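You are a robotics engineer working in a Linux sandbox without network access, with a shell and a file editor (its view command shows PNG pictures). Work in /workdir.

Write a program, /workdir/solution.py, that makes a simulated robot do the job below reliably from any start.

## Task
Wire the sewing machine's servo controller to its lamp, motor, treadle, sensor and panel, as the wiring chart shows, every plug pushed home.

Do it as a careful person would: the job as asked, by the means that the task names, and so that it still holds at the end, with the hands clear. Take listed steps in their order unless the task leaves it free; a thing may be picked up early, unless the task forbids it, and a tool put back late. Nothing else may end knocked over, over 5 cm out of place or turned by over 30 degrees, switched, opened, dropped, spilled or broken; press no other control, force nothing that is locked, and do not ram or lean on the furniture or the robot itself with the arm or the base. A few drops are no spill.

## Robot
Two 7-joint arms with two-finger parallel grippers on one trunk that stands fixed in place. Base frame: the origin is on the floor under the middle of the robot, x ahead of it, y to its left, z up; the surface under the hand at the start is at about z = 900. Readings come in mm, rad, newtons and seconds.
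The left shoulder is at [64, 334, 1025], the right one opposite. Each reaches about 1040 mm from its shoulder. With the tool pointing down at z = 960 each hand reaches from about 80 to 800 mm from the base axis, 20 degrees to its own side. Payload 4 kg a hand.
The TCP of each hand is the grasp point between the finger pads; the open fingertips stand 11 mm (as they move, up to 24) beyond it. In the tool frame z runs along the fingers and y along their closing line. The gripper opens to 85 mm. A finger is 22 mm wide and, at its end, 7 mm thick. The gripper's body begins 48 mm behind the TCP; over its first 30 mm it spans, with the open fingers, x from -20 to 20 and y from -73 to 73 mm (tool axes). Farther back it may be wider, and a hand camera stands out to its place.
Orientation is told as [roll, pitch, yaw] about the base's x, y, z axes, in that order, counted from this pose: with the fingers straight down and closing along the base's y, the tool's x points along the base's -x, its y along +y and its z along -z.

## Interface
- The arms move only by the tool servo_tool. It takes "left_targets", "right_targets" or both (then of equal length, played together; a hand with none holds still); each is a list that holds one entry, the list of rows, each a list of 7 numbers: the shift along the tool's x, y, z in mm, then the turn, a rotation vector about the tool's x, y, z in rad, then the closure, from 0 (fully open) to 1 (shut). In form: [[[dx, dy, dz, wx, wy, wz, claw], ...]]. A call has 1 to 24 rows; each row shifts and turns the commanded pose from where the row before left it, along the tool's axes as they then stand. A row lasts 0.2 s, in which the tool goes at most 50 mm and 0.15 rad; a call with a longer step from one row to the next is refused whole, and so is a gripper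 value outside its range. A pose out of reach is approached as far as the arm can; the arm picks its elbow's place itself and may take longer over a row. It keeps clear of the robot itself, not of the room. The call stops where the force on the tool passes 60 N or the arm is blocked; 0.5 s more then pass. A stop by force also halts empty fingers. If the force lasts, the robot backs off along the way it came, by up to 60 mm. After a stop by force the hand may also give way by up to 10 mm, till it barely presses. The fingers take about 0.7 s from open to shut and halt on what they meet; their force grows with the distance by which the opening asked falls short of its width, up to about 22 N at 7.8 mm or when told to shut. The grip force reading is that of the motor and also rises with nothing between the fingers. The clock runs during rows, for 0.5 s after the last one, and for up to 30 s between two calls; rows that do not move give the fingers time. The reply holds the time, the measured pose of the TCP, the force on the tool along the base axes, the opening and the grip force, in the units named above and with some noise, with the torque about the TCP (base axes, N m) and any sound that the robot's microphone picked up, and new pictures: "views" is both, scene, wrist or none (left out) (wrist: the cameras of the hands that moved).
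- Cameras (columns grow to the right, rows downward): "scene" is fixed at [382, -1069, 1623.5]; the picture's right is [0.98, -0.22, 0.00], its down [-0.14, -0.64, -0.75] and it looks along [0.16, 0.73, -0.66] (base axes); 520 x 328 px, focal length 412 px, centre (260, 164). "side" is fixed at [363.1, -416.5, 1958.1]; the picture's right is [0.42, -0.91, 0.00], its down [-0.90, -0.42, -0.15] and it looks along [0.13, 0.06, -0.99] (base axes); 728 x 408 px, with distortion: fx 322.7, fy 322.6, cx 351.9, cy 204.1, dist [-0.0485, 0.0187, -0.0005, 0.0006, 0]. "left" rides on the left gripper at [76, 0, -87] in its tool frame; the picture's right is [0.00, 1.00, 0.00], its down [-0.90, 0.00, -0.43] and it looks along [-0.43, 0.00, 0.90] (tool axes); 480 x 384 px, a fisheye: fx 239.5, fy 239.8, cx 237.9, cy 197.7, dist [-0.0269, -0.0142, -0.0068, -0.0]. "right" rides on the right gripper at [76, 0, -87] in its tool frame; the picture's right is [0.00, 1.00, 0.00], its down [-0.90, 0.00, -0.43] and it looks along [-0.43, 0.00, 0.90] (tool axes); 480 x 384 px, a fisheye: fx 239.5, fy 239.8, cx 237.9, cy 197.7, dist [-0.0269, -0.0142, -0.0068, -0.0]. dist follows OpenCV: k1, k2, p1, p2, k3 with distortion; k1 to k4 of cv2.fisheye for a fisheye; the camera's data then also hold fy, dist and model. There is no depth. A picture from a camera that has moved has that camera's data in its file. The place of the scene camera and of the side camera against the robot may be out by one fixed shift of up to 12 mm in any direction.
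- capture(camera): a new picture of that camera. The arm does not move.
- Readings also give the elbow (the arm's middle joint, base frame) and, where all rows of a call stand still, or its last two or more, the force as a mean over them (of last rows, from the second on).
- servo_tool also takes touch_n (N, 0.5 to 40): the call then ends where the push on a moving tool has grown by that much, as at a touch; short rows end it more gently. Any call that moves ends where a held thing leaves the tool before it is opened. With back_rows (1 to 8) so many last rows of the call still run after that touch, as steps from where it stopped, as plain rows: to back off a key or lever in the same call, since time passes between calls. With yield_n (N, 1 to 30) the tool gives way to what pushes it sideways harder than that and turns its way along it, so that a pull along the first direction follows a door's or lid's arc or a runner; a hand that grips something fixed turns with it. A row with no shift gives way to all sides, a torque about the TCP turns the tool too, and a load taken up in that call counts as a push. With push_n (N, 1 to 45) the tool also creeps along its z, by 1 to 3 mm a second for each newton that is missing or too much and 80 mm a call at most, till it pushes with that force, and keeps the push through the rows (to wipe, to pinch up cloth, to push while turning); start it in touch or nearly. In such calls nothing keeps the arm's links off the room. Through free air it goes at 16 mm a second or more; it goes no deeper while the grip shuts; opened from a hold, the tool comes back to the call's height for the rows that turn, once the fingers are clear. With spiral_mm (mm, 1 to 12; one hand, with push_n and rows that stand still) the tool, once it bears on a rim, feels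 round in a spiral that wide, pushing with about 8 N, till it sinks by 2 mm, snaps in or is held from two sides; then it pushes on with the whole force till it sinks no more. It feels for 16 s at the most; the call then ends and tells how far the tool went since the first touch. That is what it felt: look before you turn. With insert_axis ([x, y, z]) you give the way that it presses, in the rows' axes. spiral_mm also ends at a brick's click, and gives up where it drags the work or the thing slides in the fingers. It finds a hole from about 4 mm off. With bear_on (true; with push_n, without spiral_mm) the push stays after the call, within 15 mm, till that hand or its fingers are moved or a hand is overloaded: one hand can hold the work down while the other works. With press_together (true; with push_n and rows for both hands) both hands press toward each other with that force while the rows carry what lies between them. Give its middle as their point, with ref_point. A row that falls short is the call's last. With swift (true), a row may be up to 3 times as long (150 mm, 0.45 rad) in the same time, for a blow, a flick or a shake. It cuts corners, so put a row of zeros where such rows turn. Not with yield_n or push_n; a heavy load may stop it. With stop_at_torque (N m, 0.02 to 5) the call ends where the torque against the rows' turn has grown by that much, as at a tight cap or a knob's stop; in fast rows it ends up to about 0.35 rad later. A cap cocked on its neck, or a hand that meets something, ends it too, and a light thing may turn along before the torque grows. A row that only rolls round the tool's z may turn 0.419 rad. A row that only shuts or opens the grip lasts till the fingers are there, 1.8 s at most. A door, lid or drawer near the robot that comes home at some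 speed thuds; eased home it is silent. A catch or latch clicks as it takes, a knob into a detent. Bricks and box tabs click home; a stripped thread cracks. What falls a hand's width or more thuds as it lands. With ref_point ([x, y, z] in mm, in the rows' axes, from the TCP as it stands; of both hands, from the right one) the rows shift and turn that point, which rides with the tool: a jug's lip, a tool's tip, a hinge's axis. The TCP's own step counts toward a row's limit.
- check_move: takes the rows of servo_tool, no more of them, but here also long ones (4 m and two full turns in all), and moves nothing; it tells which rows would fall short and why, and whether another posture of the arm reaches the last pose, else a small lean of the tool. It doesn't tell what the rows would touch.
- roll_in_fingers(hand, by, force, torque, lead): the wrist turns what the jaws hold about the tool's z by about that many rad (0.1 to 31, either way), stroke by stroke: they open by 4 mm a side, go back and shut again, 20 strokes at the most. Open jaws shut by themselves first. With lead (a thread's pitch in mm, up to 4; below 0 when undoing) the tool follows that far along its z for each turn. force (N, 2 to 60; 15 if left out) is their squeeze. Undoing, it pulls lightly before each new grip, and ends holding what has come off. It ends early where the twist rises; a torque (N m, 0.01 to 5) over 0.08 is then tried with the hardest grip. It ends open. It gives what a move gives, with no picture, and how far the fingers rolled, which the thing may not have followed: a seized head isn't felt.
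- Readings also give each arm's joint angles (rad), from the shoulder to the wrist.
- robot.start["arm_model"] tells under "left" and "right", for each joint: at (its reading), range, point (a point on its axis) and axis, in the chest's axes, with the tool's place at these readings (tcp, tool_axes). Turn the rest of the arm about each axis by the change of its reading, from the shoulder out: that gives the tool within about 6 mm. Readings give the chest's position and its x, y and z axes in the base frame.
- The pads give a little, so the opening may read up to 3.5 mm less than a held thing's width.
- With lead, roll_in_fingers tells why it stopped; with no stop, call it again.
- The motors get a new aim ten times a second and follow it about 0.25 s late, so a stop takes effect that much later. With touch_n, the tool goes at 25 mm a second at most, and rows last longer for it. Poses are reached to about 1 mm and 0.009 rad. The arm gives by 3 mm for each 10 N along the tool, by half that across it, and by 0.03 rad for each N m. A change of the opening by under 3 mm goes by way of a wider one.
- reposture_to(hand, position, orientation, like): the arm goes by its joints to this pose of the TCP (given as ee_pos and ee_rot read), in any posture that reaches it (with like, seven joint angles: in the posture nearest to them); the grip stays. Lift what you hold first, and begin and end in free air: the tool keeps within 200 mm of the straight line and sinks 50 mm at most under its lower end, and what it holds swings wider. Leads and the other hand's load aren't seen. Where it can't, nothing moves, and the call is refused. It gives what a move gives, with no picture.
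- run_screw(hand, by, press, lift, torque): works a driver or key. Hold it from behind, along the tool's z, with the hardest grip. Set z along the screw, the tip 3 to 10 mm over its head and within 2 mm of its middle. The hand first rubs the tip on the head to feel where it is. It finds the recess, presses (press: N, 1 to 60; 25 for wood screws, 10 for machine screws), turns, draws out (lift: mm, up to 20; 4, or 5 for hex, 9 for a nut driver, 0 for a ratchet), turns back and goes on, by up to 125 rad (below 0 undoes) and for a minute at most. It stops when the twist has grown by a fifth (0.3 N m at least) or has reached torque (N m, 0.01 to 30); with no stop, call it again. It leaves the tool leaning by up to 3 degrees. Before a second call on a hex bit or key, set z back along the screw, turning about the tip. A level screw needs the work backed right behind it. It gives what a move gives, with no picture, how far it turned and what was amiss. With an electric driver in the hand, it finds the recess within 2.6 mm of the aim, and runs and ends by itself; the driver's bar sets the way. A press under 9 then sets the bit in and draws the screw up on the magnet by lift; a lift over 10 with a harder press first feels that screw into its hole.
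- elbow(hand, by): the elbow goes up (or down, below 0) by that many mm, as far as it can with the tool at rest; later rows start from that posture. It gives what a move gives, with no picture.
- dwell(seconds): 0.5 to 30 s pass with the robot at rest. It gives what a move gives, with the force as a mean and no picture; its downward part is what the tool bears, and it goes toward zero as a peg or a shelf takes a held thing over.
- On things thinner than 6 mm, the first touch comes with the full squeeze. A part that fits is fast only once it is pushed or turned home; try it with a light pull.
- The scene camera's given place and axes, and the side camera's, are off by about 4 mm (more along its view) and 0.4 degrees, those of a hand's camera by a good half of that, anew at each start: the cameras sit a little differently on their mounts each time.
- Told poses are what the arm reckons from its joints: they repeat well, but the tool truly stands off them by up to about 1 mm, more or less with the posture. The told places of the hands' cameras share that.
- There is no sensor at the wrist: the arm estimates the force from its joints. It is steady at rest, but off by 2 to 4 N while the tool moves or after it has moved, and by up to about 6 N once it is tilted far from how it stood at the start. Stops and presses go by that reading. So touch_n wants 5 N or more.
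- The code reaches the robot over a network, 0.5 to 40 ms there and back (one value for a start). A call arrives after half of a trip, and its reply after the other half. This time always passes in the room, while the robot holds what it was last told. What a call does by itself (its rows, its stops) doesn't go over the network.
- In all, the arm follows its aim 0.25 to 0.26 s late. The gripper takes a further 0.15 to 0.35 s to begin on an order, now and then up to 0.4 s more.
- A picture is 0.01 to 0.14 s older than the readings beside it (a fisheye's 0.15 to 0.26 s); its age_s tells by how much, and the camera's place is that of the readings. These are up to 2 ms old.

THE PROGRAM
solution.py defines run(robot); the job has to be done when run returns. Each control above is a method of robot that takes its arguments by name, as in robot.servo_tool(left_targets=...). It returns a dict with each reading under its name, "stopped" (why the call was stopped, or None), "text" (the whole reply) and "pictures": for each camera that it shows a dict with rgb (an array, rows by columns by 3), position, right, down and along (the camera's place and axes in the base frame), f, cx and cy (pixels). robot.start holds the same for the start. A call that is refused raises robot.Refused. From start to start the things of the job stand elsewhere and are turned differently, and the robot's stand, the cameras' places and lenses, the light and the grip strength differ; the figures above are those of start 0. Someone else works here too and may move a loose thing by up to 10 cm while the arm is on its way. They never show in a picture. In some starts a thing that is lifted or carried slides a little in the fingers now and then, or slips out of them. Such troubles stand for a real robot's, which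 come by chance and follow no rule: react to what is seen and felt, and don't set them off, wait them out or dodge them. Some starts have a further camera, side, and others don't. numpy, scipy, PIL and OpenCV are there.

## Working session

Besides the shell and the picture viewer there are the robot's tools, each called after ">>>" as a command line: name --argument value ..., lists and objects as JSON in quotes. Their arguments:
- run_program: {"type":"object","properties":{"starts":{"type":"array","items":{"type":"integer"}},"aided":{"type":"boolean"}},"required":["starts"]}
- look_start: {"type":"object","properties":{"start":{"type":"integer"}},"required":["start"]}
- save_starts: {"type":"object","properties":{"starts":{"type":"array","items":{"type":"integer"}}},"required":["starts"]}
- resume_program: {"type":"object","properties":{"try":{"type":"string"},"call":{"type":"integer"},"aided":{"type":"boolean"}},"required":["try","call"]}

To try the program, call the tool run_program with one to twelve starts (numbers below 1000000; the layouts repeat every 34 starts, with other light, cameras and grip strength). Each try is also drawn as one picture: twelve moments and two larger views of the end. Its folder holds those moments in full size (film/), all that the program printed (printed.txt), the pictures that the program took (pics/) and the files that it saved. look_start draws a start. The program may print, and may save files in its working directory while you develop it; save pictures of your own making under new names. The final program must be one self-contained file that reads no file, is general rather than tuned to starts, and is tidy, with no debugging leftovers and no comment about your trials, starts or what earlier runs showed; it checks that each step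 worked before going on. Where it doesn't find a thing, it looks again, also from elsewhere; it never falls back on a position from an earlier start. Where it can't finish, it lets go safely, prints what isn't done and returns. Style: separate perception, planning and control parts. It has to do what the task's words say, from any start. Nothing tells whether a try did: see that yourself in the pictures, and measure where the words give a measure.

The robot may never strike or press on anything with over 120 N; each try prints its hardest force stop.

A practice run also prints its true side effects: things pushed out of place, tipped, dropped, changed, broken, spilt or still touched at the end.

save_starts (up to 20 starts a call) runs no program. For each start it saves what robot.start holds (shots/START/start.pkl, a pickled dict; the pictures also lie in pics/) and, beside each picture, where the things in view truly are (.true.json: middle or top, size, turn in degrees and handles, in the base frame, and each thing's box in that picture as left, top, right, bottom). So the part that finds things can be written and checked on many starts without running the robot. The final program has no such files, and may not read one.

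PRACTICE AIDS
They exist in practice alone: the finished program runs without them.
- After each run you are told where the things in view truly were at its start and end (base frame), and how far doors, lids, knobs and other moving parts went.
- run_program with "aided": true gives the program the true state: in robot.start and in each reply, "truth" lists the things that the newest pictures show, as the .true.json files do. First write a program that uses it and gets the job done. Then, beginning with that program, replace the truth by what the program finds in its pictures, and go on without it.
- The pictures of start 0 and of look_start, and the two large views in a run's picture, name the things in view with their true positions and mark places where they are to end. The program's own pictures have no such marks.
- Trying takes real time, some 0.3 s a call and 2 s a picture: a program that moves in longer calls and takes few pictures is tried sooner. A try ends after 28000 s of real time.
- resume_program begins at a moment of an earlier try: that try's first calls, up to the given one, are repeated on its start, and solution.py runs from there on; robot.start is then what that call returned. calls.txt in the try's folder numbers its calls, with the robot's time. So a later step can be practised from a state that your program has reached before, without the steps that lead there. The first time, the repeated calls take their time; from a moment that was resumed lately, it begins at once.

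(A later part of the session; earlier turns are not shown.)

```bash
cd /workdir && cat src/a_head.py src/b_perception.py
```

```text
"""Wires the servo controller to its lamp, motor, treadle, sensor and panel.

The right hand does the work, guided by its own camera. Lengths are in mm,
angles in rad and forces in N; positions are in the robot's base frame.
"""
import contextlib
import functools
import itertools
import math
from dataclasses import dataclass
import pickle, time  #DBG

import cv2
import numpy as np
from scipy import ndimage
from scipy.optimize import least_squares
from scipy.spatial import KDTree
from scipy.spatial.transform import Rotation

UP = np.array([0.0, 0.0, 1.0])
TABLE_Z = 900.0


@dataclass(frozen=True)
class Connector:
    """The metal tip of a plug, which is also the shape of its socket."""
    width: float
    height: float
    length: float
    is_round: bool = False


@dataclass(frozen=True)
class Socket:
    name: str
    left: float             # along the row of fronts, from port 3
    connector: Connector
    on_black: bool = False


BARREL = Connector(5.5, 5.5, 10.0, True)
JACK = Connector(3.5, 3.5, 14.0, True)
WIDE = Connector(14.0, 4.5, 9.0)
FLAT = Connector(12.0, 4.5, 9.0)
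SQUARE = Connector(11.7, 8.0, 13.0)

# The chart's lines join these, from the top down.
PORTS = [Socket("port 1", 90, BARREL), Socket("port 2", 45, WIDE), Socket("port 3", 0, SQUARE),
         Socket("port 4", -45, JACK), Socket("port 5", -90, FLAT)]
DEVICES = [Socket("lamp", 300, BARREL), Socket("motor", 190, WIDE, True),
           Socket("treadle", -175, SQUARE), Socket("sensor", -255, JACK, True),
           Socket("panel", -340, FLAT)]
SOCKETS = PORTS + DEVICES
SOCKET_HEIGHT = 47.3

# Hue and the hue's tolerance, in degrees.
COLOURS = {"red": (2.5, 10.5), "orange": (23.7, 10.5), "yellow": (46.7, 11.5),
           "green": (134.0, 30.0), "blue": (-137.0, 25.0)}

# A plug's own axes: toward its tip, to its left, up. The origin is the middle of its body.
BODY = np.array([15.0, 9.5, 8.0])
BODY_OUTLINE = np.array([15.15, 9.25, 7.9])     # the half sizes as the body's colour shows them
BODY_ROUNDING = 1.6
SLEEVE_ENDS = np.array([-15.0, -29.0])
SLEEVE_RADII = np.array([4.8, 2.9])
CABLE_LENGTH = 400.0


def unit(v):
    return v / (np.linalg.norm(v, axis=-1, keepdims=True) + 1e-12)


def turn(vector):
    return Rotation.from_rotvec(vector).as_matrix()


def turn_between(a, b):
    """The rotation vector, in base axes, that takes the axes a to the axes b."""
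    return Rotation.from_matrix(b @ a.T).as_rotvec()


def wrapped(angle):
    return (angle + math.pi) % math.tau - math.pi


def heading_axes(heading):
    return turn(UP * heading)


def box_grid(*ranges):
    """All the points whose three coordinates come from these ranges."""
    return np.stack(np.meshgrid(*ranges, indexing="ij"), -1).reshape(-1, 3).astype(float)


def plane_grid(origin, across, down, columns, rows):
    return (np.asarray(origin, float) + np.asarray(columns)[None, :, None] * np.asarray(across)
            + np.asarray(rows)[:, None, None] * np.asarray(down))


# ======================================================================================
# Perception
# ======================================================================================

class Camera:
    """The hand's fisheye at one place. mount is its shift and turn against the told place."""

    def __init__(self, picture, mount):
        u, _, vt = np.linalg.svd(np.array([picture["right"], picture["down"], picture["along"]]))
        told = u @ vt
        self.origin = np.asarray(picture["position"], float) + mount[:3] @ told
        self.axes = turn(mount[3:]).T @ told
        self.focal = np.array([picture["f"], picture.get("fy", picture["f"])])
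        self.centre = np.array([picture["cx"], picture["cy"]])
        self.dist = np.asarray(picture["dist"], float)

    def project(self, points):
        q = (points - self.origin) @ self.axes.T
        radius = np.hypot(q[..., 0], q[..., 1]) + 1e-9
        angle = np.arctan2(radius, q[..., 2])
        bent = angle * np.polyval([*self.dist[3::-1], 1.0], angle ** 2)
        bent = np.where(angle < 1.3, bent, 10.0)
        return q[..., :2] * (bent / radius)[..., None] * self.focal + self.centre

    def shows(self, pixels, margin=0.0):
        """Which pixels lie in the part of the picture that the fingers never cover."""
        off = (pixels - self.centre) / self.focal
        return ((np.linalg.norm(off, axis=-1) < 0.98 - margin) & (off[..., 1] < 0.08 - margin)
                & (pixels[..., 1] > 1 + margin * self.focal[1]))


def pixels_at(image, uv, outside=0.0, how=cv2.INTER_LINEAR):
    """Samples an image at an array of pixel positions of any shape."""
    flat = np.asarray(uv, np.float32).reshape(-1, 2)
    padded = np.resize(flat, (len(flat) // 512 + 1, 512, 2))
    values = cv2.remap(image, padded, None, how, borderValue=outside)
    return values.ravel()[:len(flat)].reshape(uv.shape[:-1])


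class View(Camera):
    """A picture, split into grey and the strength of each lead colour."""

    def __init__(self, picture, mount):
        super().__init__(picture, mount)
        self.picture = picture
        rgb = np.asarray(picture["rgb"], np.float32)
        high, low = rgb.max(-1), rgb.min(-1)
        neutral = rgb[(high > 55) & (high < 215) & (high - low < 0.3 * high)]
        if len(neutral) > 100:
            rgb = rgb / np.median(neutral / neutral.mean(-1, keepdims=True), axis=0)
        self.grey = rgb.mean(-1)
        a = rgb[..., 0] - 0.5 * (rgb[..., 1] + rgb[..., 2])
        b = 0.866 * (rgb[..., 1] - rgb[..., 2])
        chroma, hue = np.hypot(a, b), np.degrees(np.arctan2(b, a))
        vivid = np.clip((chroma / (rgb.max(-1) + 15.0) - 0.17) / 0.16, 0, 1)
        self.strength, self.mask = {}, {}
        for colour, (middle, tolerance) in COLOURS.items():
            off = np.abs((hue - middle + 180.0) % 360.0 - 180.0)
            near = np.clip((1.25 - off / tolerance) * 2.0, 0, 1)
            along = chroma * np.cos(np.radians(off))
            self.strength[colour] = (along * np.maximum(near, 1 - vivid)).astype(np.float32)
            self.mask[colour] = (vivid * near).astype(np.float32)
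        self.coloured = vivid.astype(np.float32)
        self.foreign = {colour: self.coloured - mask for colour, mask in self.mask.items()}

    def sample(self, image, points, outside=0.0, how=cv2.INTER_LINEAR):
        return pixels_at(image, self.project(points), outside, how)


# ---------------------------------------------------------------- sockets and calibration

@dataclass
class Row:
    """The plane of the fronts. Its origin is port 3; its axes point inward, left and up."""
    origin: np.ndarray
    yaw: float = 0.0

    @property
    def axes(self):
        return heading_axes(self.yaw)

    @property
    def table_z(self):
        return self.origin[2] - SOCKET_HEIGHT

    def point(self, before, left, above=0.0):
        return self.origin + self.axes @ np.array([-before, left, above], float)

    def mouth(self, socket):
        return self.point(0.0, socket.left)

    def seated(self, socket, colour=""):
        """A plug that is home in the socket."""
        return Plug(colour, self.point(BODY[0], socket.left), self.axes)

    def place_of(self, points):
        """(before, left, above) of points; the inverse of point()."""
        return (points - self.origin) @ self.axes * np.array([-1.0, 1.0, 1.0])


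def hole_distance(connector, u, v):
    if connector.is_round:
        return np.hypot(u, v) - connector.width / 2
    return np.maximum(np.abs(u) - connector.width / 2, np.abs(v) - connector.height / 2)


def best_match(image, template):
    """The best normalised correlation and its (column, row), finer than a pixel."""
    grain = np.random.default_rng(0).normal(0, 0.003 * image.mean() + 1e-4, image.shape)
    score = cv2.matchTemplate((image + grain).astype(np.float32), template.astype(np.float32),
                              cv2.TM_CCOEFF_NORMED)
    i, j = np.unravel_index(score.argmax(), score.shape)
    if not (0 < i < score.shape[0] - 1 and 0 < j < score.shape[1] - 1):
        return 0.0, np.array([j, i], float)
    peak = [0.5 * (a - c) / min(a - 2 * b + c, -1e-9)
            for a, b, c in (score[i, j - 1:j + 2], score[i - 1:i + 2, j])]
    return float(score[i, j]), np.array([j, i]) + peak


def find_row(view):
    """Sweeps an upright plane through the picture for the five numbered ports."""
    step = 1.5
    u = np.arange(-108, 108.1, step)[None, :]
    v = np.arange(28, -14.1, -step)[:, None]
    template = np.ones((v.size, u.size))
    for port in PORTS:
        template -= np.clip(0.8 - hole_distance(port.connector, u + port.left, v) / step, 0, 1)
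        digit = np.maximum(np.abs(u + port.left) - 3, np.abs(v - 19) - 5)
        template -= 0.5 * np.clip(0.5 - digit / step, 0, 1)
    template = cv2.GaussianBlur(template, (0, 0), 1.0)
    ys = view.origin[1] + np.arange(400, -400, -step)
    zs = TABLE_Z + SOCKET_HEIGHT + np.arange(43, -30, -step)
    best, origin = 0.0, None
    for x in view.origin[0] + np.arange(100, 520, 4.0):
        image = view.sample(view.grey, plane_grid([x, 0, 0], [0, 1, 0], UP, ys, zs))
        image = cv2.GaussianBlur(image, (0, 0), 0.7)
        image = (image + 8) / (cv2.GaussianBlur(image, (0, 0), 6) + 8)
        score, (j, i) = best_match(image, template)
        if score > best:
            best, origin = score, np.array([x, ys[0] - j * step - 108, zs[0] - i * step - 28])
    return Row(origin) if best > 0.75 else None


def find_socket(view, row, socket, reach, half_size=(12.0, 8.5)):
    """Where the socket's mouth shows in the row's plane, or None."""
    step = 0.25
    mouth = row.mouth(socket)
    blur = 0.75 * np.linalg.norm(mouth - view.origin) / view.focal[0]
    u, v = (np.arange(-h, h + 0.01, step) for h in half_size)
    distance = hole_distance(socket.connector, u[None, :], v[:, None])
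    hole = np.clip(0.5 - (distance - 0.4) / step, 0, 1)
    rim = np.clip(0.5 - (distance - 1.2) / step, 0, 1) - hole
    template = rim - 0.15 * hole if socket.on_black else -hole - 0.25 * rim
    template = cv2.GaussianBlur(template, (0, 0), blur / step)
    columns, rows = (np.arange(-h - reach, h + reach + 0.01, step) for h in half_size)
    points = plane_grid(mouth, -row.axes[:, 1], -UP, columns, rows)
    score, at = best_match(view.sample(view.grey, points, how=cv2.INTER_CUBIC), template)
    find_socket.score = score  #DBG
    if score < (0.6 if socket.on_black else 0.88):
        return None
    shift = at * step - reach
    return mouth - shift[0] * row.axes[:, 1] - shift[1] * UP


def calibrate(pictures, row):
    """Fits the row's place and the camera's mount to the sockets in the pictures.

    Returns both, and the sockets that were seen.
    """
    def misses(x):
        trial = Row(x[6:9], x[9])
        out = [x[:6] / [1.5, 1.5, 4.0, 0.004, 0.004, 0.004],
               [(trial.table_z - TABLE_Z) / 0.7, trial.yaw / 0.05]]
        for picture, sockets, pixels in sightings:
            mouths = np.array([trial.mouth(s) for s in sockets])
            out.append((Camera(picture, x[:6]).project(mouths) - pixels).ravel() / 0.4)
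        return np.concatenate(out)

    mount = np.zeros(6)
    for reach in (9.0, 4.0, 3.0):
        sightings = []
        for picture in pictures:
            view = View(picture, mount)
            found = {}
            for socket in SOCKETS:
                sight = row.mouth(socket) - view.origin
                if np.linalg.norm(sight) < 330 and unit(sight) @ row.axes[:, 0] > 0.55:
                    mouth = find_socket(view, row, socket, reach)
                    if mouth is not None:
                        found[socket] = view.project(mouth)
            if found:
                sightings.append((picture, list(found), np.array(list(found.values()))))
        fit = least_squares(misses, np.r_[mount, row.origin, row.yaw], loss="soft_l1",
                            x_scale=[1, 1, 1, 0.005, 0.005, 0.005, 1, 1, 1, 0.005])
        mount, row = fit.x[:6], Row(fit.x[6:9], fit.x[9])
    say("calib", mount[:3], np.degrees(mount[3:]), row, "rms", 0.4 * np.sqrt(np.mean(fit.fun[8:] ** 2)), [len(s[1]) for s in sightings])  #DBG
    return row, mount, {socket for _, sockets, _ in sightings for socket in sockets}


def read_chart(view, row):
    """The colours of the chart's five lines from the top down, or None."""
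    points = plane_grid(row.point(-230, 0), -row.axes[:, 1], UP,
                        np.arange(-220, 280, 2.0), np.arange(380, 10, -2.0))
    lines = {}
    for colour in COLOURS:
        bars = cv2.GaussianBlur(cv2.blur(view.sample(view.mask[colour], points), (75, 5)), (0, 0), 2.0)
        _, strength, _, lines[colour] = cv2.minMaxLoc(bars)
        if strength < 0.06:
            return None
    order = sorted(lines, key=lambda colour: lines[colour][1])
    sideways, gaps = np.diff([lines[colour] for colour in order], axis=0).T
    return order if gaps.min() > 0.6 * gaps.max() and np.abs(sideways).max() < 30 else None


# ---------------------------------------------------------------- plugs

@dataclass
class Plug:
    colour: str
    centre: np.ndarray
    axes: np.ndarray
    support: float = 0.0    # the share of its outline that the picture confirms

    @property
    def heading(self):
        return math.atan2(self.axes[1, 0], self.axes[0, 0])

    @property
    def on_edge(self):
        return abs(self.axes[2, 1]) > abs(self.axes[2, 2])

    @property
    def half_width(self):
        return BODY[2] if self.on_edge else BODY[1]

    def point(self, along):
        return self.centre + along * self.axes[:, 0]

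    def moved(self, change):
        """Shifted by change[:3] and turned by change[3:], both along its own axes."""
        return Plug(self.colour, self.centre + self.axes @ change[:3], self.axes @ turn(change[3:]))

    def reversed(self):
        return Plug(self.colour, self.centre, self.axes * [-1, -1, 1])


def lying_plug(colour, xy, heading, table_z, on_edge=False):
    axes = heading_axes(heading) @ turn([math.pi / 2 * on_edge, 0, 0])
    return Plug(colour, np.array([xy[0], xy[1], table_z + BODY[1 if on_edge else 2]]), axes)


CORNERS = np.array(list(itertools.product((-1, 1), repeat=3))) * (BODY_OUTLINE - BODY_ROUNDING)


def outline(view, plug):
    """Points of the plug's outline in its own axes, their outward normals, and which are sleeve."""
    eye = (view.origin - plug.centre) @ plug.axes
    forward = unit(-eye)
    side = unit(np.cross(forward, np.eye(3)[np.abs(forward).argmin()]))

    def flat(points):
        rays = points - eye
        seen = np.stack([rays @ side, rays @ np.cross(forward, side)], -1)
        return (seen / (rays @ forward)[:, None] * np.linalg.norm(eye)).astype(np.float32)

    hull = CORNERS[cv2.convexHull(flat(CORNERS), returnPoints=False)[:, 0]]
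    points, normals = [], []
    for a, b in zip(hull, np.roll(hull, -1, axis=0)):
        normal = unit(np.cross(a - eye, b - eye))
        normal *= np.sign(normal @ a)
        count = max(1, round(np.linalg.norm(np.diff(flat(np.array([a, b])), axis=0)) / 1.2))
        shares = (np.arange(count)[:, None] + 0.5) / count
        points.append(a + shares * (b - a) + BODY_ROUNDING * normal)
        normals.append(np.tile(normal, (count, 1)))
    points, normals = np.concatenate(points), np.concatenate(normals)

    tail = np.linspace(SLEEVE_ENDS[0], SLEEVE_ENDS[1] - 10, 25)[:, None] * [1.0, 0, 0]
    radii = np.interp(-tail[:, 0], -SLEEVE_ENDS, SLEEVE_RADII)
    gaps = np.linalg.norm(flat(points)[:, None] - flat(tail)[None], axis=-1) - radii
    free = gaps.min(axis=1) > 1.5
    points, normals = points[free], normals[free]

    normal = unit(np.cross(eye, [1.0, 0, 0]))
    sleeve_normals = np.repeat([normal, -normal], 13, axis=0)
    sleeve = np.tile(tail[:13], (2, 1)) + np.tile(radii[:13], 2)[:, None] * sleeve_normals
    shown = np.array([cv2.pointPolygonTest(flat(hull), (float(u), float(v)), True)
                      for u, v in flat(sleeve)]) < -BODY_ROUNDING - 1.5
    return (np.concatenate([points, sleeve[shown]]), np.concatenate([normals, sleeve_normals[shown]]),
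            np.arange(len(points) + shown.sum()) >= len(points))


def likeness(views, plug):
    """How well the plug's colour fills its outline and stops there, and goes on as a cable behind it."""
    scores = []
    for view in views:
        mask = view.mask[plug.colour]
        points, normals, is_sleeve = outline(view, plug)
        inside, outside = (plug.centre + (points + d * normals) @ plug.axes.T for d in (-2.0, 3.0))
        weights = 1.0 + 1.5 * is_sleeve
        bare = weights * (1 - view.sample(view.foreign[plug.colour], inside))
        contrast = (view.sample(mask, inside) - view.sample(mask, outside)) @ bare
        behind = plug.centre + box_grid([-32, -36, -40, -44], range(-4, 5, 2), [-1.5]) @ plug.axes.T
        cable = view.sample(mask, behind).reshape(4, -1).max(axis=1).mean()
        scores.append(contrast / max(bare.sum(), 0.7 * weights.sum()) + 0.25 * cable)
    return np.mean(scores)


def is_solid(view, plug):
    """Whether the plug's colour, or a lead that lies over it, fills its body."""
    inside = plug.centre + box_grid(range(-12, 13, 2), range(-6, 7, 2), (-4, 4)) @ plug.axes.T
    return (view.sample(view.mask[plug.colour], inside).mean() > 0.4
            and view.sample(view.coloured, inside).mean() > 0.9)


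def edge_offsets(view, colour, pixels, normals, reach):
    """How far out along each normal the colour ends, in pixels, and where another lead hides that.

    The offset is nan where no edge is seen.
    """
    steps = np.arange(-reach - 2.0, reach + 2.01, 0.5)
    lines = pixels[:, None] + steps[None, :, None] * normals[:, None]
    profile = pixels_at(view.strength[colour], lines)
    fall = ndimage.gaussian_filter1d(-profile, 1.2, axis=1, order=1, mode="nearest")
    k = (fall * (1 - 0.4 * np.abs(steps) / reach))[:, 4:-4].argmax(axis=1) + 4
    i = np.arange(len(pixels))
    a, b, c = fall[i, k - 1], fall[i, k], fall[i, k + 1]
    offsets = steps[k] + np.clip(0.25 * (a - c) / np.minimum(a - 2 * b + c, -1e-6), -0.5, 0.5)
    inside = pixels_at(view.mask[colour], lines[i, k - 4])
    beside = np.stack([lines[i, k + 4], pixels - 1.5 * normals, pixels + 1.5 * normals])
    is_hidden = pixels_at(view.foreign[colour], beside).max(axis=0) > 0.5
    is_edge = (inside > 0.6) & (profile[i, k + 4] < 0.55 * profile[i, k - 4]) & ~is_hidden
    return np.where(is_edge, offsets, np.nan), is_hidden


def fit_plug(views, guess, spread, reaches=(5.0, 3.0, 2.0, 2.0)):
    """Moves the plug's model onto its outline in the views.

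    spread is how far the guess may be off, along and about the plug's own axes.
    """
    spread = np.asarray(spread, float)
    change = np.zeros(6)
    plug = guess
    for reach in reaches:
        rows, edges = [], []
        for view in views:
            points, normals, _ = outline(view, plug)

            def seen(pose, local):
                return view.project(pose.centre + local @ pose.axes.T)

            pixels = seen(plug, points)
            outward = unit(seen(plug, points + 0.5 * normals) - pixels)
            edges.append(edge_offsets(view, plug.colour, pixels, outward, reach))
            rows.append(np.stack([((seen(guess.moved(change + d), points) - pixels) * outward).sum(-1)
                                  for d in np.eye(6) * 1e-3], -1) * 1e3)
        rows, (offsets, is_hidden) = np.concatenate(rows), map(np.concatenate, zip(*edges))
        found = np.isfinite(offsets)
        if found.sum() < 8:
            return Plug(guess.colour, guess.centre, guess.axes)
        rows, left, step = rows[found], offsets[found], np.zeros(6)
        for _ in range(4):
            weights = 1 / (1 + ((left - rows @ step) / (0.25 * reach)) ** 2) ** 2 / 0.7 ** 2
            step = np.linalg.solve(rows.T * weights @ rows + np.diag(spread ** -2.0),
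                                   rows.T * weights @ left - change / spread ** 2)
        change += step
        plug = guess.moved(change)
    plug.support = float(np.mean(np.abs(left - rows @ step) < 0.8) * found.mean() / max(0.65, 1 - is_hidden.mean()))
    plug.res = left - rows @ step  #DBG
    return plug


def fit_lying_plug(views, guess, shift=5.0):
    spread = ([shift, 0.3, shift, 0.01, 0.3, 0.01] if guess.on_edge
              else [shift, shift, 0.3, 0.01, 0.01, 0.3])
    return fit_plug(views, guess, spread, reaches=(7.0, 5.0, 3.0, 2.0, 2.0))


def disc_mean(image, radius):
    disc = cv2.getStructuringElement(cv2.MORPH_ELLIPSE, (2 * radius + 1,) * 2).astype(np.float32)
    return cv2.filter2D(image, -1, disc / disc.sum(), borderType=cv2.BORDER_CONSTANT)


def best_fit(views, fits):
    """The most credible of these plugs. In doubt, that which points toward the fronts."""
    return max(fits, key=lambda plug: plug.support + likeness(views, plug) + 0.04 * plug.axes[0, 0])


def find_lying_plugs(view, row, colours):
    """The plugs of these colours that lie on the table in this view."""
    step = 2.0
    points = plane_grid(row.point(0, 0, BODY[2] - SOCKET_HEIGHT), row.axes[:, 1], -row.axes[:, 0],
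                        np.arange(-600, 380, step), np.arange(-10, 400, step))
    pixels = view.project(points)
    distance = np.linalg.norm(points - view.origin, axis=-1)
    in_range = (distance < 450) & (row.place_of(points)[..., 0] > 8) & view.shows(pixels, 18 / distance)
    plugs = []
    for colour in colours:
        mask, foreign = (pixels_at(image[colour], pixels) for image in (view.mask, view.foreign))
        fill = cv2.GaussianBlur(disc_mean(mask, 5) / np.maximum(1 - disc_mean(foreign, 5), 0.6), (0, 0), 2.5)
        peaks = ((fill == ndimage.maximum_filter(fill, 11)) & (fill > 0.42) & in_range
                 & (disc_mean(mask, 18) < 0.55))
        for centre in points[peaks]:
            trials = [lying_plug(colour, centre, heading, row.table_z)
                      for heading in np.radians(np.arange(0, 360, 20))]
            trials.sort(key=lambda plug: -likeness([view], plug))
            plug = best_fit([view], [fit_lying_plug([view], trial) for trial in trials[:4]])
            plug = best_fit([view], [plug, fit_lying_plug([view], plug.reversed())])
            if plug.support > 0.5 and likeness([view], plug) > 0.6 and is_solid(view, plug):
                plugs.append(plug)
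    return plugs


def locate_plug(views, guesses, table_z):
    """One plug in several views. It may lie flat or on its edge, or rest on other cables."""
    plug = best_fit(views, [fit_lying_plug(views, guess) for guess in guesses])
    if plug.support < 0.6:
        others = [fit_lying_plug(views, lying_plug(plug.colour, plug.centre, plug.heading, table_z, True))]
        others += [fit_plug(views, plug.moved(np.array([0, 0, up, roll, 0, 0])), [5, 5, 5, 0.3, 0.2, 0.2],
                            reaches=(7.0, 5.0, 3.0, 2.0, 2.0))
                   for up, roll in ((4, 0), (12, 0), (25, 0), (4, 0.6), (4, -0.6))]
        other = max(others, key=lambda fit: fit.support)
        if other.support > plug.support + 0.15:
            plug = other
    return fit_plug(views[-1:], plug, [1, 1, 0.2, 0.01, 0.01, 0.03], reaches=(2.5, 2.0))


def fit_held_plug(view, guess):
    """The plug between the fingers, which may have slid or swung from where it was."""
    snug = [1.5, 1.0, 1.2, 0.02, 0.05, 0.03]
    plug = fit_plug([view], guess, snug)
    if plug.support > 0.8 and np.linalg.norm(plug.point(25) - guess.point(25)) < 1.5:
        return plug
    fits = [fit_plug([view], guess.moved(np.array([along, 0, up, 0, pitch, 0])), [6, 1, 6, 0.02, 0.3, 0.03])
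            for along, up, pitch in itertools.product((0, -7, 7), (0, -6), (0, -0.35, 0.35))]
    best = max(fits, key=lambda fit: fit.support)
    return best if best.support > plug.support + 0.03 else plug


def fit_seated_plug(view, home):
    """The plug in a socket, which may have been drawn partly out."""
    fits = [fit_plug([view], home.moved(np.array([-out, 0, 0, 0, 0, 0])), [4, 2, 0.4, 0.02, 0.03, 0.08])
            for out in (0, 5, 10)]
    return max(fits, key=lambda fit: fit.support)


def is_cable_caught(view, plug):
    """Whether another lead runs along the top of the held plug, between the fingers."""
    top = plug.centre + box_grid(np.arange(-6, 14), np.arange(-8, 9), [BODY[2]]) @ plug.axes.T
    covered = view.sample(view.foreign[plug.colour], top).reshape(20, -1) > 0.7
    is_cable_caught.share = np.mean(covered.sum(axis=1) > 1)  #DBG
    return np.mean(covered.sum(axis=1) > 1) > 0.75


def clutter(views, spot):
    """The share of the table round a spot that leads cover; the spot's own lead counts for less."""
    points = spot.centre + box_grid(np.arange(-36, 37, 4), np.arange(-28, 29, 4), [0]) @ spot.axes.T
    return np.mean([np.where(view.shows(view.project(points)),
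                             view.sample(view.coloured, points) - 0.6 * view.sample(view.mask[spot.colour], points), 0.2)
                    for view in views])


def silhouette(view, plug):
    """A mask of the plug's body and sleeve, a little larger than they are."""
    mask = np.zeros(view.grey.shape, np.uint8)
    body = box_grid(*[(-half, half) for half in BODY + 1.2])
    sleeve = np.concatenate([box_grid([end], (-r, r), (-r, r)) for end, r in zip(SLEEVE_ENDS, SLEEVE_RADII + 1)])
    for part in (body, sleeve):
        pixels = view.project(plug.centre + part @ plug.axes.T).round().astype(np.int32)
        cv2.fillConvexPoly(mask, cv2.convexHull(pixels), 1)
    return mask


def trace_tail(views, plug, table_z):
    """The first 80 mm of a lying plug's cable, as points 4 mm apart."""
    lengths = np.arange(2, 80, 4.0)
    bends = np.linspace(-0.026, 0.026, 27)
    near, far = (bend.reshape(-1, 1) for bend in np.meshgrid(bends, bends))
    headings = plug.heading + near * np.minimum(lengths, 36) + far * np.maximum(lengths - 36, 0)
    tails = plug.point(SLEEVE_ENDS[1]) - np.cumsum(
        4.0 * np.stack([np.cos(headings), np.sin(headings), 0 * headings], -1), axis=1)
    tails[..., 2] = np.interp(lengths, [0, 50], [plug.point(SLEEVE_ENDS[1])[2], table_z + 3])
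    scores = sum(view.sample(cv2.GaussianBlur(view.mask[plug.colour] + 0.4 * view.foreign[plug.colour],
                                              (0, 0), 1.5), tails).mean(axis=1) for view in views)
    return tails[np.argmax(scores - 4.0 * (np.abs(near) + np.abs(far - near)).ravel())]


def find_cables(views, plug, tail, table_z):
    """Points round a lying plug where the views agree on a lead, leaving out the plug and its tail."""
    local = box_grid(np.arange(-140, 64, 2), np.arange(-64, 65, 2), np.arange(3, 58, 2))
    points = np.array([*plug.centre[:2], table_z]) + local @ heading_axes(plug.heading).T
    is_tail = KDTree(np.vstack([tail, plug.point(-24)])).query(points, distance_upper_bound=13.0)[0] < 13.0
    sightings = {colour: np.zeros(len(points), int) for colour in COLOURS}
    possible = np.ones(len(points), bool)
    for view in views:
        pixels = view.project(points)
        telling = view.shows(pixels)
        on_plug = pixels_at(silhouette(view, plug), pixels) > 0
        possible &= ~telling | on_plug | (pixels_at(view.coloured, pixels) > 0.5)
        for colour in COLOURS:
            seen = telling & (pixels_at(view.mask[colour], pixels) > 0.5)
            sightings[colour] += seen & ~(on_plug | is_tail) if colour == plug.colour else seen
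    return points[possible & (np.max(list(sightings.values()), axis=0) >= 2)]
```

```bash
cd /workdir && cat src/c_planning.py
```

```text
# ======================================================================================
# Planning
# ======================================================================================

GRIP_DEPTH = 21.0               # from the TCP to the grip point, near the ends of the shut fingers
LEAN = math.radians(20)         # fingers toward the fronts, so that the wrist stays clear of them
POINTING_DOWN = np.diag([-1.0, 1.0, -1.0])
NARROW_OPENING = 27.0
FINGER_HALF_WIDTH, FINGER_THICKNESS = 11.0, 7.0
# The room that the hand takes, as least and greatest x, y, z from the grip point.
HAND_BOXES = np.array([[[-12, -24, -40], [12, 24, 4]], [[-17, -45, -55], [17, 45, -40]],
                       [[-20, -53, -70], [20, 53, -55]], [[-22, -60, -82], [22, 60, -70]],
                       [[-22, -67, -110], [22, 67, -82]], [[-62, -45, -170], [45, 45, -103]],
                       [[50, -28, -140], [100, 28, -85]]])

GRIP_ALONG = -3.0               # where a plug is gripped, from the middle of its body
MAX_HEADING = 2.4               # how far the hand turns from pointing at the fronts

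# Heights of the grip point over the table.
GRIP_HEIGHT = 8.7
HIGH_GRIP_HEIGHT = 11.5         # the fingertips pass over a cable that lies flat
SWEEP_HEIGHT = 24.0             # they pass over a plug
CARRY_HEIGHT = 68.0             # a held plug passes over the seated ones
TRAVEL_HEIGHT = 112.0

TRAVEL_BEFORE = 70.0            # from the fronts, when moving along them
STANDOFF = 15.0                 # from a plug's tip to its socket, where the two are lined up


def hand_axes(heading, lean=LEAN):
    return heading_axes(heading) @ turn([0.0, -lean, 0.0]) @ POINTING_DOWN


def pose_for(held, centre, axes):
    """The grip point and the hand's axes that give the held plug this centre and these axes."""
    hand = axes @ held.axes.T
    return centre - hand @ held.centre, hand


def squared(held):
    """The held plug once the pads have centred it and turned it flat against them."""
    forward = unit(held.axes[:, 0] * [1, 0, 1])
    left = np.array([0.0, 1.0, 0.0])
    return Plug(held.colour, held.centre * [1, 0, 1], np.array([forward, left, np.cross(forward, left)]).T)


def wiring_from(colours):
    """The colour that each socket takes, from the colours of the chart's lines."""
    return {socket: colour for colour, *ends in zip(colours, PORTS, DEVICES) for socket in ends}


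# ---------------------------------------------------------------- the order of the jobs

def cable_course(a, b):
    """Roughly how a cable runs between two plugs, seen from above."""
    t = np.linspace(0, 1, 40)[:, None]
    weights = np.hstack([(1 - t) ** 3, 3 * (1 - t) ** 2 * t, 3 * (1 - t) * t ** 2, t ** 3])
    tail = SLEEVE_ENDS[1]
    for reach in np.arange(20, CABLE_LENGTH, 10):
        course = weights @ [a.point(tail), a.point(tail - reach), b.point(tail - reach), b.point(tail)]
        if np.linalg.norm(np.diff(course, axis=0), axis=1).sum() > CABLE_LENGTH:
            break
    return course[:, :2]


def nearness(course, plug):
    """1 for a cable that runs over the plug, falling to 0 for one that is well clear of it."""
    distance = min(np.linalg.norm(course - plug.point(along)[:2], axis=1).min() for along in (-8, 15))
    return 1 / (1 + (distance / 28) ** 4)


def closeness(plug, row):
    """1 for a plug that lies close under the sockets, falling to 0 for one that lies in the open."""
    return np.clip((90 - row.place_of(plug.centre)[0]) / 50, 0, 1)


def pair_up(plugs, sockets, row):
    """The plugs of one lead with its sockets, so that its two ends do not cross."""
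    plugs = sorted(plugs, key=lambda plug: row.place_of(plug.centre)[1])
    pairings = [list(zip(plugs, chosen)) for chosen in itertools.combinations(
        sorted(sockets, key=lambda socket: socket.left), len(plugs))]
    return min(pairings, key=lambda pairs: sum(np.linalg.norm(p.centre - row.mouth(s)) for p, s in pairs))


def disturbance(job, other, row):
    """The harm that carrying out one (plug, socket) does to another plug that is still loose.

    A twin is dragged along, and its lead is twisted if the plug passes it. Another lead is
    pushed toward the fronts by a cable that is carried across it.
    """
    plug, socket = job
    left, other_left = row.place_of(np.array([plug.centre, other.centre]))[:, 1]
    if other.colour == plug.colour:
        spread = (socket.left - other_left) * np.sign(left - other_left)
        return abs(socket.left - left) / 500 + 4.0 * np.clip((45 - spread) / 60, 0, 1)
    within = min(other_left - min(left, socket.left), max(left, socket.left) - other_left)
    return np.clip(0.5 + within / 50, 0, 1) * (0.5 + abs(socket.left - left) / 200) * (1 + closeness(other, row))


def next_job(plugs, wiring, done, row, reluctance):
    """The first (plug, socket) of the order in which waiting plugs are least covered and disturbed."""
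    jobs = [job for colour in COLOURS for job in pair_up(
        [plug for plug in plugs if plug.colour == colour],
        [socket for socket in wiring if wiring[socket] == colour and socket not in done], row)]
    leads = {colour: frozenset(k for k, (plug, _) in enumerate(jobs) if plug.colour == colour)
             for colour in COLOURS}
    harm = [[disturbance(job, other, row) for other, _ in jobs] for job in jobs]

    @functools.cache
    def cover(colour, waiting):
        """How much a lead is in the way at each plug while these of its own plugs wait."""
        seated = [s for s in done if wiring[s] == colour] + [jobs[k][1] for k in leads[colour] - waiting]
        ends = [row.seated(socket) for socket in seated] + [jobs[k][0] for k in waiting]
        if not seated or len(ends) < 2:
            return np.zeros(len(jobs))
        course = cable_course(*ends)
        covers = []
        for plug, _ in jobs:
            cable = nearness(course[:20] if plug.colour == colour else course, plug)
            above = sum(abs(socket.left - row.place_of(plug.centre)[1]) < 55 for socket in seated)
            covers.append(cable + 1.5 * closeness(plug, row) * (cable + above))
        return np.array(covers)

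    def costs(waiting):
        covered = sum(cover(colour, waiting & leads[colour]) for colour in COLOURS)
        half_wired = sum(len(waiting & lead) == 1 for lead in leads.values())
        for k in waiting:
            rest = waiting - {k}
            yield covered[k] + sum(harm[k][other] for other in rest) + 0.15 * half_wired + least_cost(rest), k

    @functools.cache
    def least_cost(waiting):
        return min(costs(waiting))[0] if waiting else 0.0

    ranked = [(cost + reluctance(*jobs[k]), k) for cost, k in costs(frozenset(range(len(jobs))))]
    return jobs[min(ranked)[1]] if ranked else None


# ---------------------------------------------------------------- grasps

def fixed_things(row, done):
    """Points on the devices, on the lamp's neck and on the seated plugs."""
    lefts = np.arange(-380, 335, 8)
    parts = [box_grid([3], lefts, np.arange(-47, 46, 7)), box_grid(np.arange(-60, 0, 10), lefts, [50]),
             box_grid([-45], lefts, np.arange(50, 250, 10)),
             box_grid([-20], DEVICES[0].left + np.arange(-30, 31, 10), np.arange(50, 250, 10))]
    parts += [box_grid([10, 20, 30], socket.left + np.array([-10, 0, 10]), [-8, 8]) for socket in done]
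    parts += [box_grid([37, 44], [socket.left], [-3, 3]) for socket in done]
    return row.origin + (np.concatenate(parts) * [-1, 1, 1]) @ row.axes.T


def body_points(plugs):
    """Points on the tops of lying plugs."""
    top = box_grid(np.arange(-14, 15, 4), np.arange(-8, 9, 4), [6])
    return np.reshape([plug.centre + top @ plug.axes.T for plug in plugs], (-1, 3))


def hand_fits(point, axes, things):
    near = things[np.linalg.norm(things - point, axis=1) < 190]
    local = ((near - point) @ axes)[:, None]
    return not ((local > HAND_BOXES[:, 0]) & (local < HAND_BOXES[:, 1])).all(-1).any()


def can_push_home(held, home, things):
    """Whether the plug sits well enough in the fingers to be pushed to this pose."""
    along, _, up = -held.centre @ held.axes
    point, axes = pose_for(held, home.point(-3.0), home.axes)
    return along > -17 and up < 9 and axes[2, 2] < -math.cos(LEAN + 0.45) and hand_fits(point, axes, things)


def finger_gap(cables, point, axes, opening):
    """How near the cables come to the fingers, or between them, as these come down lengthwise."""
    x, y = np.abs((cables - point) @ axes[:, :2]).T
    gaps = np.maximum(x - FINGER_HALF_WIDTH, y - opening / 2 - FINGER_THICKNESS)
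    return np.partition(np.append(gaps, [20.0] * 3), 2)[2]


@dataclass
class Hold:
    """A place where the fingers can shut on a lead."""
    point: np.ndarray
    heading: float
    opening: float
    merit: float
    is_tug: bool            # it serves only to drag the plug into the open


@dataclass
class Grasp:
    """The fingers come down at the first point of the path and shut at its last."""
    hold: Hold
    axes: np.ndarray
    path: list
    merit: float = 0.0
    sweeps: bool = False    # they come down shut, push cables off sideways and open over the lead


def holds_on(plug, tail):
    """Holds on the plug's body, and for tugs also the wrong way round, on its sleeve and on its tail."""
    holds = [Hold(plug.point(GRIP_ALONG - back), plug.heading + skew + flip, NARROW_OPENING + 22 * abs(skew),
                  -back / 5 - 6 * abs(skew) - 2 * flip, flip > 0)
             for back in (0, 5, 10) for skew in (0, 0.3, -0.3, 0.6, -0.6) for flip in (0, math.pi)]
    course = np.vstack([plug.point(-21), plug.point(-25), tail])
    for k in range(1, len(course) - 1, 3):
        x, y, _ = course[k - 1] - course[k + 1]
        holds += [Hold(course[k], math.atan2(y, x) + skew + flip, 20 + 25 * abs(skew),
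                       -6.5 - k / 10 - 3 * abs(skew) - flip / 3, True)
                  for skew in (0, 0.4, -0.4, 0.8, -0.8) for flip in (0, math.pi)]
    return [hold for hold in holds if abs(wrapped(hold.heading)) < MAX_HEADING]


def best_grasp(hold, lean, cables, things, table_z):
    """The best way to a hold without getting a cable between the fingers, or None if there is no room.

    The fingers come straight down, or slide up along the lead, or sweep in from its side.
    """
    forward, left, _ = heading_axes(hold.heading).T
    axes = hand_axes(hold.heading, lean)
    floor = max(table_z, hold.point[2] - BODY[2])
    low, high = (np.append(hold.point[:2], floor + height) for height in (GRIP_HEIGHT, HIGH_GRIP_HEIGHT))
    over = hold.point + (SWEEP_HEIGHT - BODY[2]) * UP
    is_bare = finger_gap(cables, high, axes, hold.opening) > 1.0
    grip = low if is_bare or hold.is_tug else high
    if not hand_fits(grip, axes, things):
        return None
    grasps = [Grasp(hold, axes, [grip], 1.0)]
    grasps += [Grasp(hold, axes, [high + d * forward, high, grip], -0.04 * max(-d, 2.5 * d))
               for d in range(-60, 31, 6) if d]
    grasps += [Grasp(hold, axes, [over + d * left, over, grip], -1.5 - 0.04 * abs(d), True)
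               for d in range(-40, 41, 4)]
    raised = cables[cables[:, 2] > floor + 11]
    for grasp in grasps:
        gap = finger_gap(raised, grasp.path[0], axes, 0.0 if grasp.sweeps else hold.opening)
        grasp.merit += hold.merit + (min(gap, 5.0) if gap > 0.5 else gap / 2 - 7)
    grasps.sort(key=lambda grasp: -grasp.merit)
    return next(grasp for grasp in grasps if all(hand_fits(point, axes, things) for point in grasp.path))


def plan_grasp(plug, tail, cables, things, table_z, failures):
    """The best grasp of a lying plug, or None. After failures others get their turn, tugs among them."""
    lean = np.clip(LEAN + plug.axes[2, 0], 0.0, LEAN)
    grasps = [best_grasp(hold, lean, cables, things, table_z) for hold in holds_on(plug, tail)]
    chance = np.random.default_rng(failures)
    return max(filter(None, grasps), default=None,
               key=lambda grasp: grasp.merit + chance.normal(0, min(0.6 * failures, 2.0))
               + 8 * (grasp.hold.is_tug and failures % 4 == 3))


def plan_exit(plug, grasp, cables, done, row):
    """Points along the table by which the gripped plug gets out from under cables and seated plugs."""
    forward, left, _ = heading_axes(grasp.hold.heading).T
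    along, side, up = np.array([forward, left, UP]) @ (cables - plug.centre).T
    ahead = along[(np.abs(side) < 12) & (up > 3) & (along > (grasp.path[0] - plug.centre) @ forward) & (along < 33)]
    points = [grasp.path[-1] + 1.5 * UP - (36.0 - ahead.min() if len(ahead) > 2 else 0.0) * forward]
    before, place, above = row.place_of(points[0])
    if before < 76 and any(abs(socket.left - place) < 40 for socket in done):
        points.append(row.point(76, place, above))
    return [point for point in points if np.linalg.norm(point - grasp.path[-1]) > 3]


def plan_aside(views, plug, grasp, things, row):
    """A pose to which the hand can drag the plug, so that this lies clear and points at the fronts."""
    grip, heading = grasp.path[-1], wrapped(grasp.hold.heading)
    swing = np.clip(heading - plug.heading, -1.4, 1.4) - heading
    if np.linalg.norm(grip - plug.centre) > 30 and abs(plug.heading) < 1.4:
        swing = 0.0
    shifts = [reach * np.array([math.cos(angle), math.sin(angle), 0.0])
              for reach in (35, 55) for angle in np.radians(np.arange(0, 360, 20))]

    def drawback(shift):
        spot = lying_plug(plug.colour, plug.centre + shift, plug.heading + swing, row.table_z)
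        before, left, _ = row.place_of(spot.centre)
        off_bench = max(0, before - 210, left - 320)
        return clutter(views, spot) + closeness(spot, row) + off_bench / 50 + np.linalg.norm(shift) / 1500

    for shift in sorted(shifts, key=drawback):
        if all(hand_fits(grip + share * shift, heading_axes(share * swing) @ grasp.axes, things)
               for share in np.linspace(0.2, 1, 5)):
            return np.append((grip + shift)[:2], row.table_z + HIGH_GRIP_HEIGHT), heading_axes(swing) @ grasp.axes
    return grip - 45 * row.axes[:, 0] + 2 * UP, grasp.axes
```

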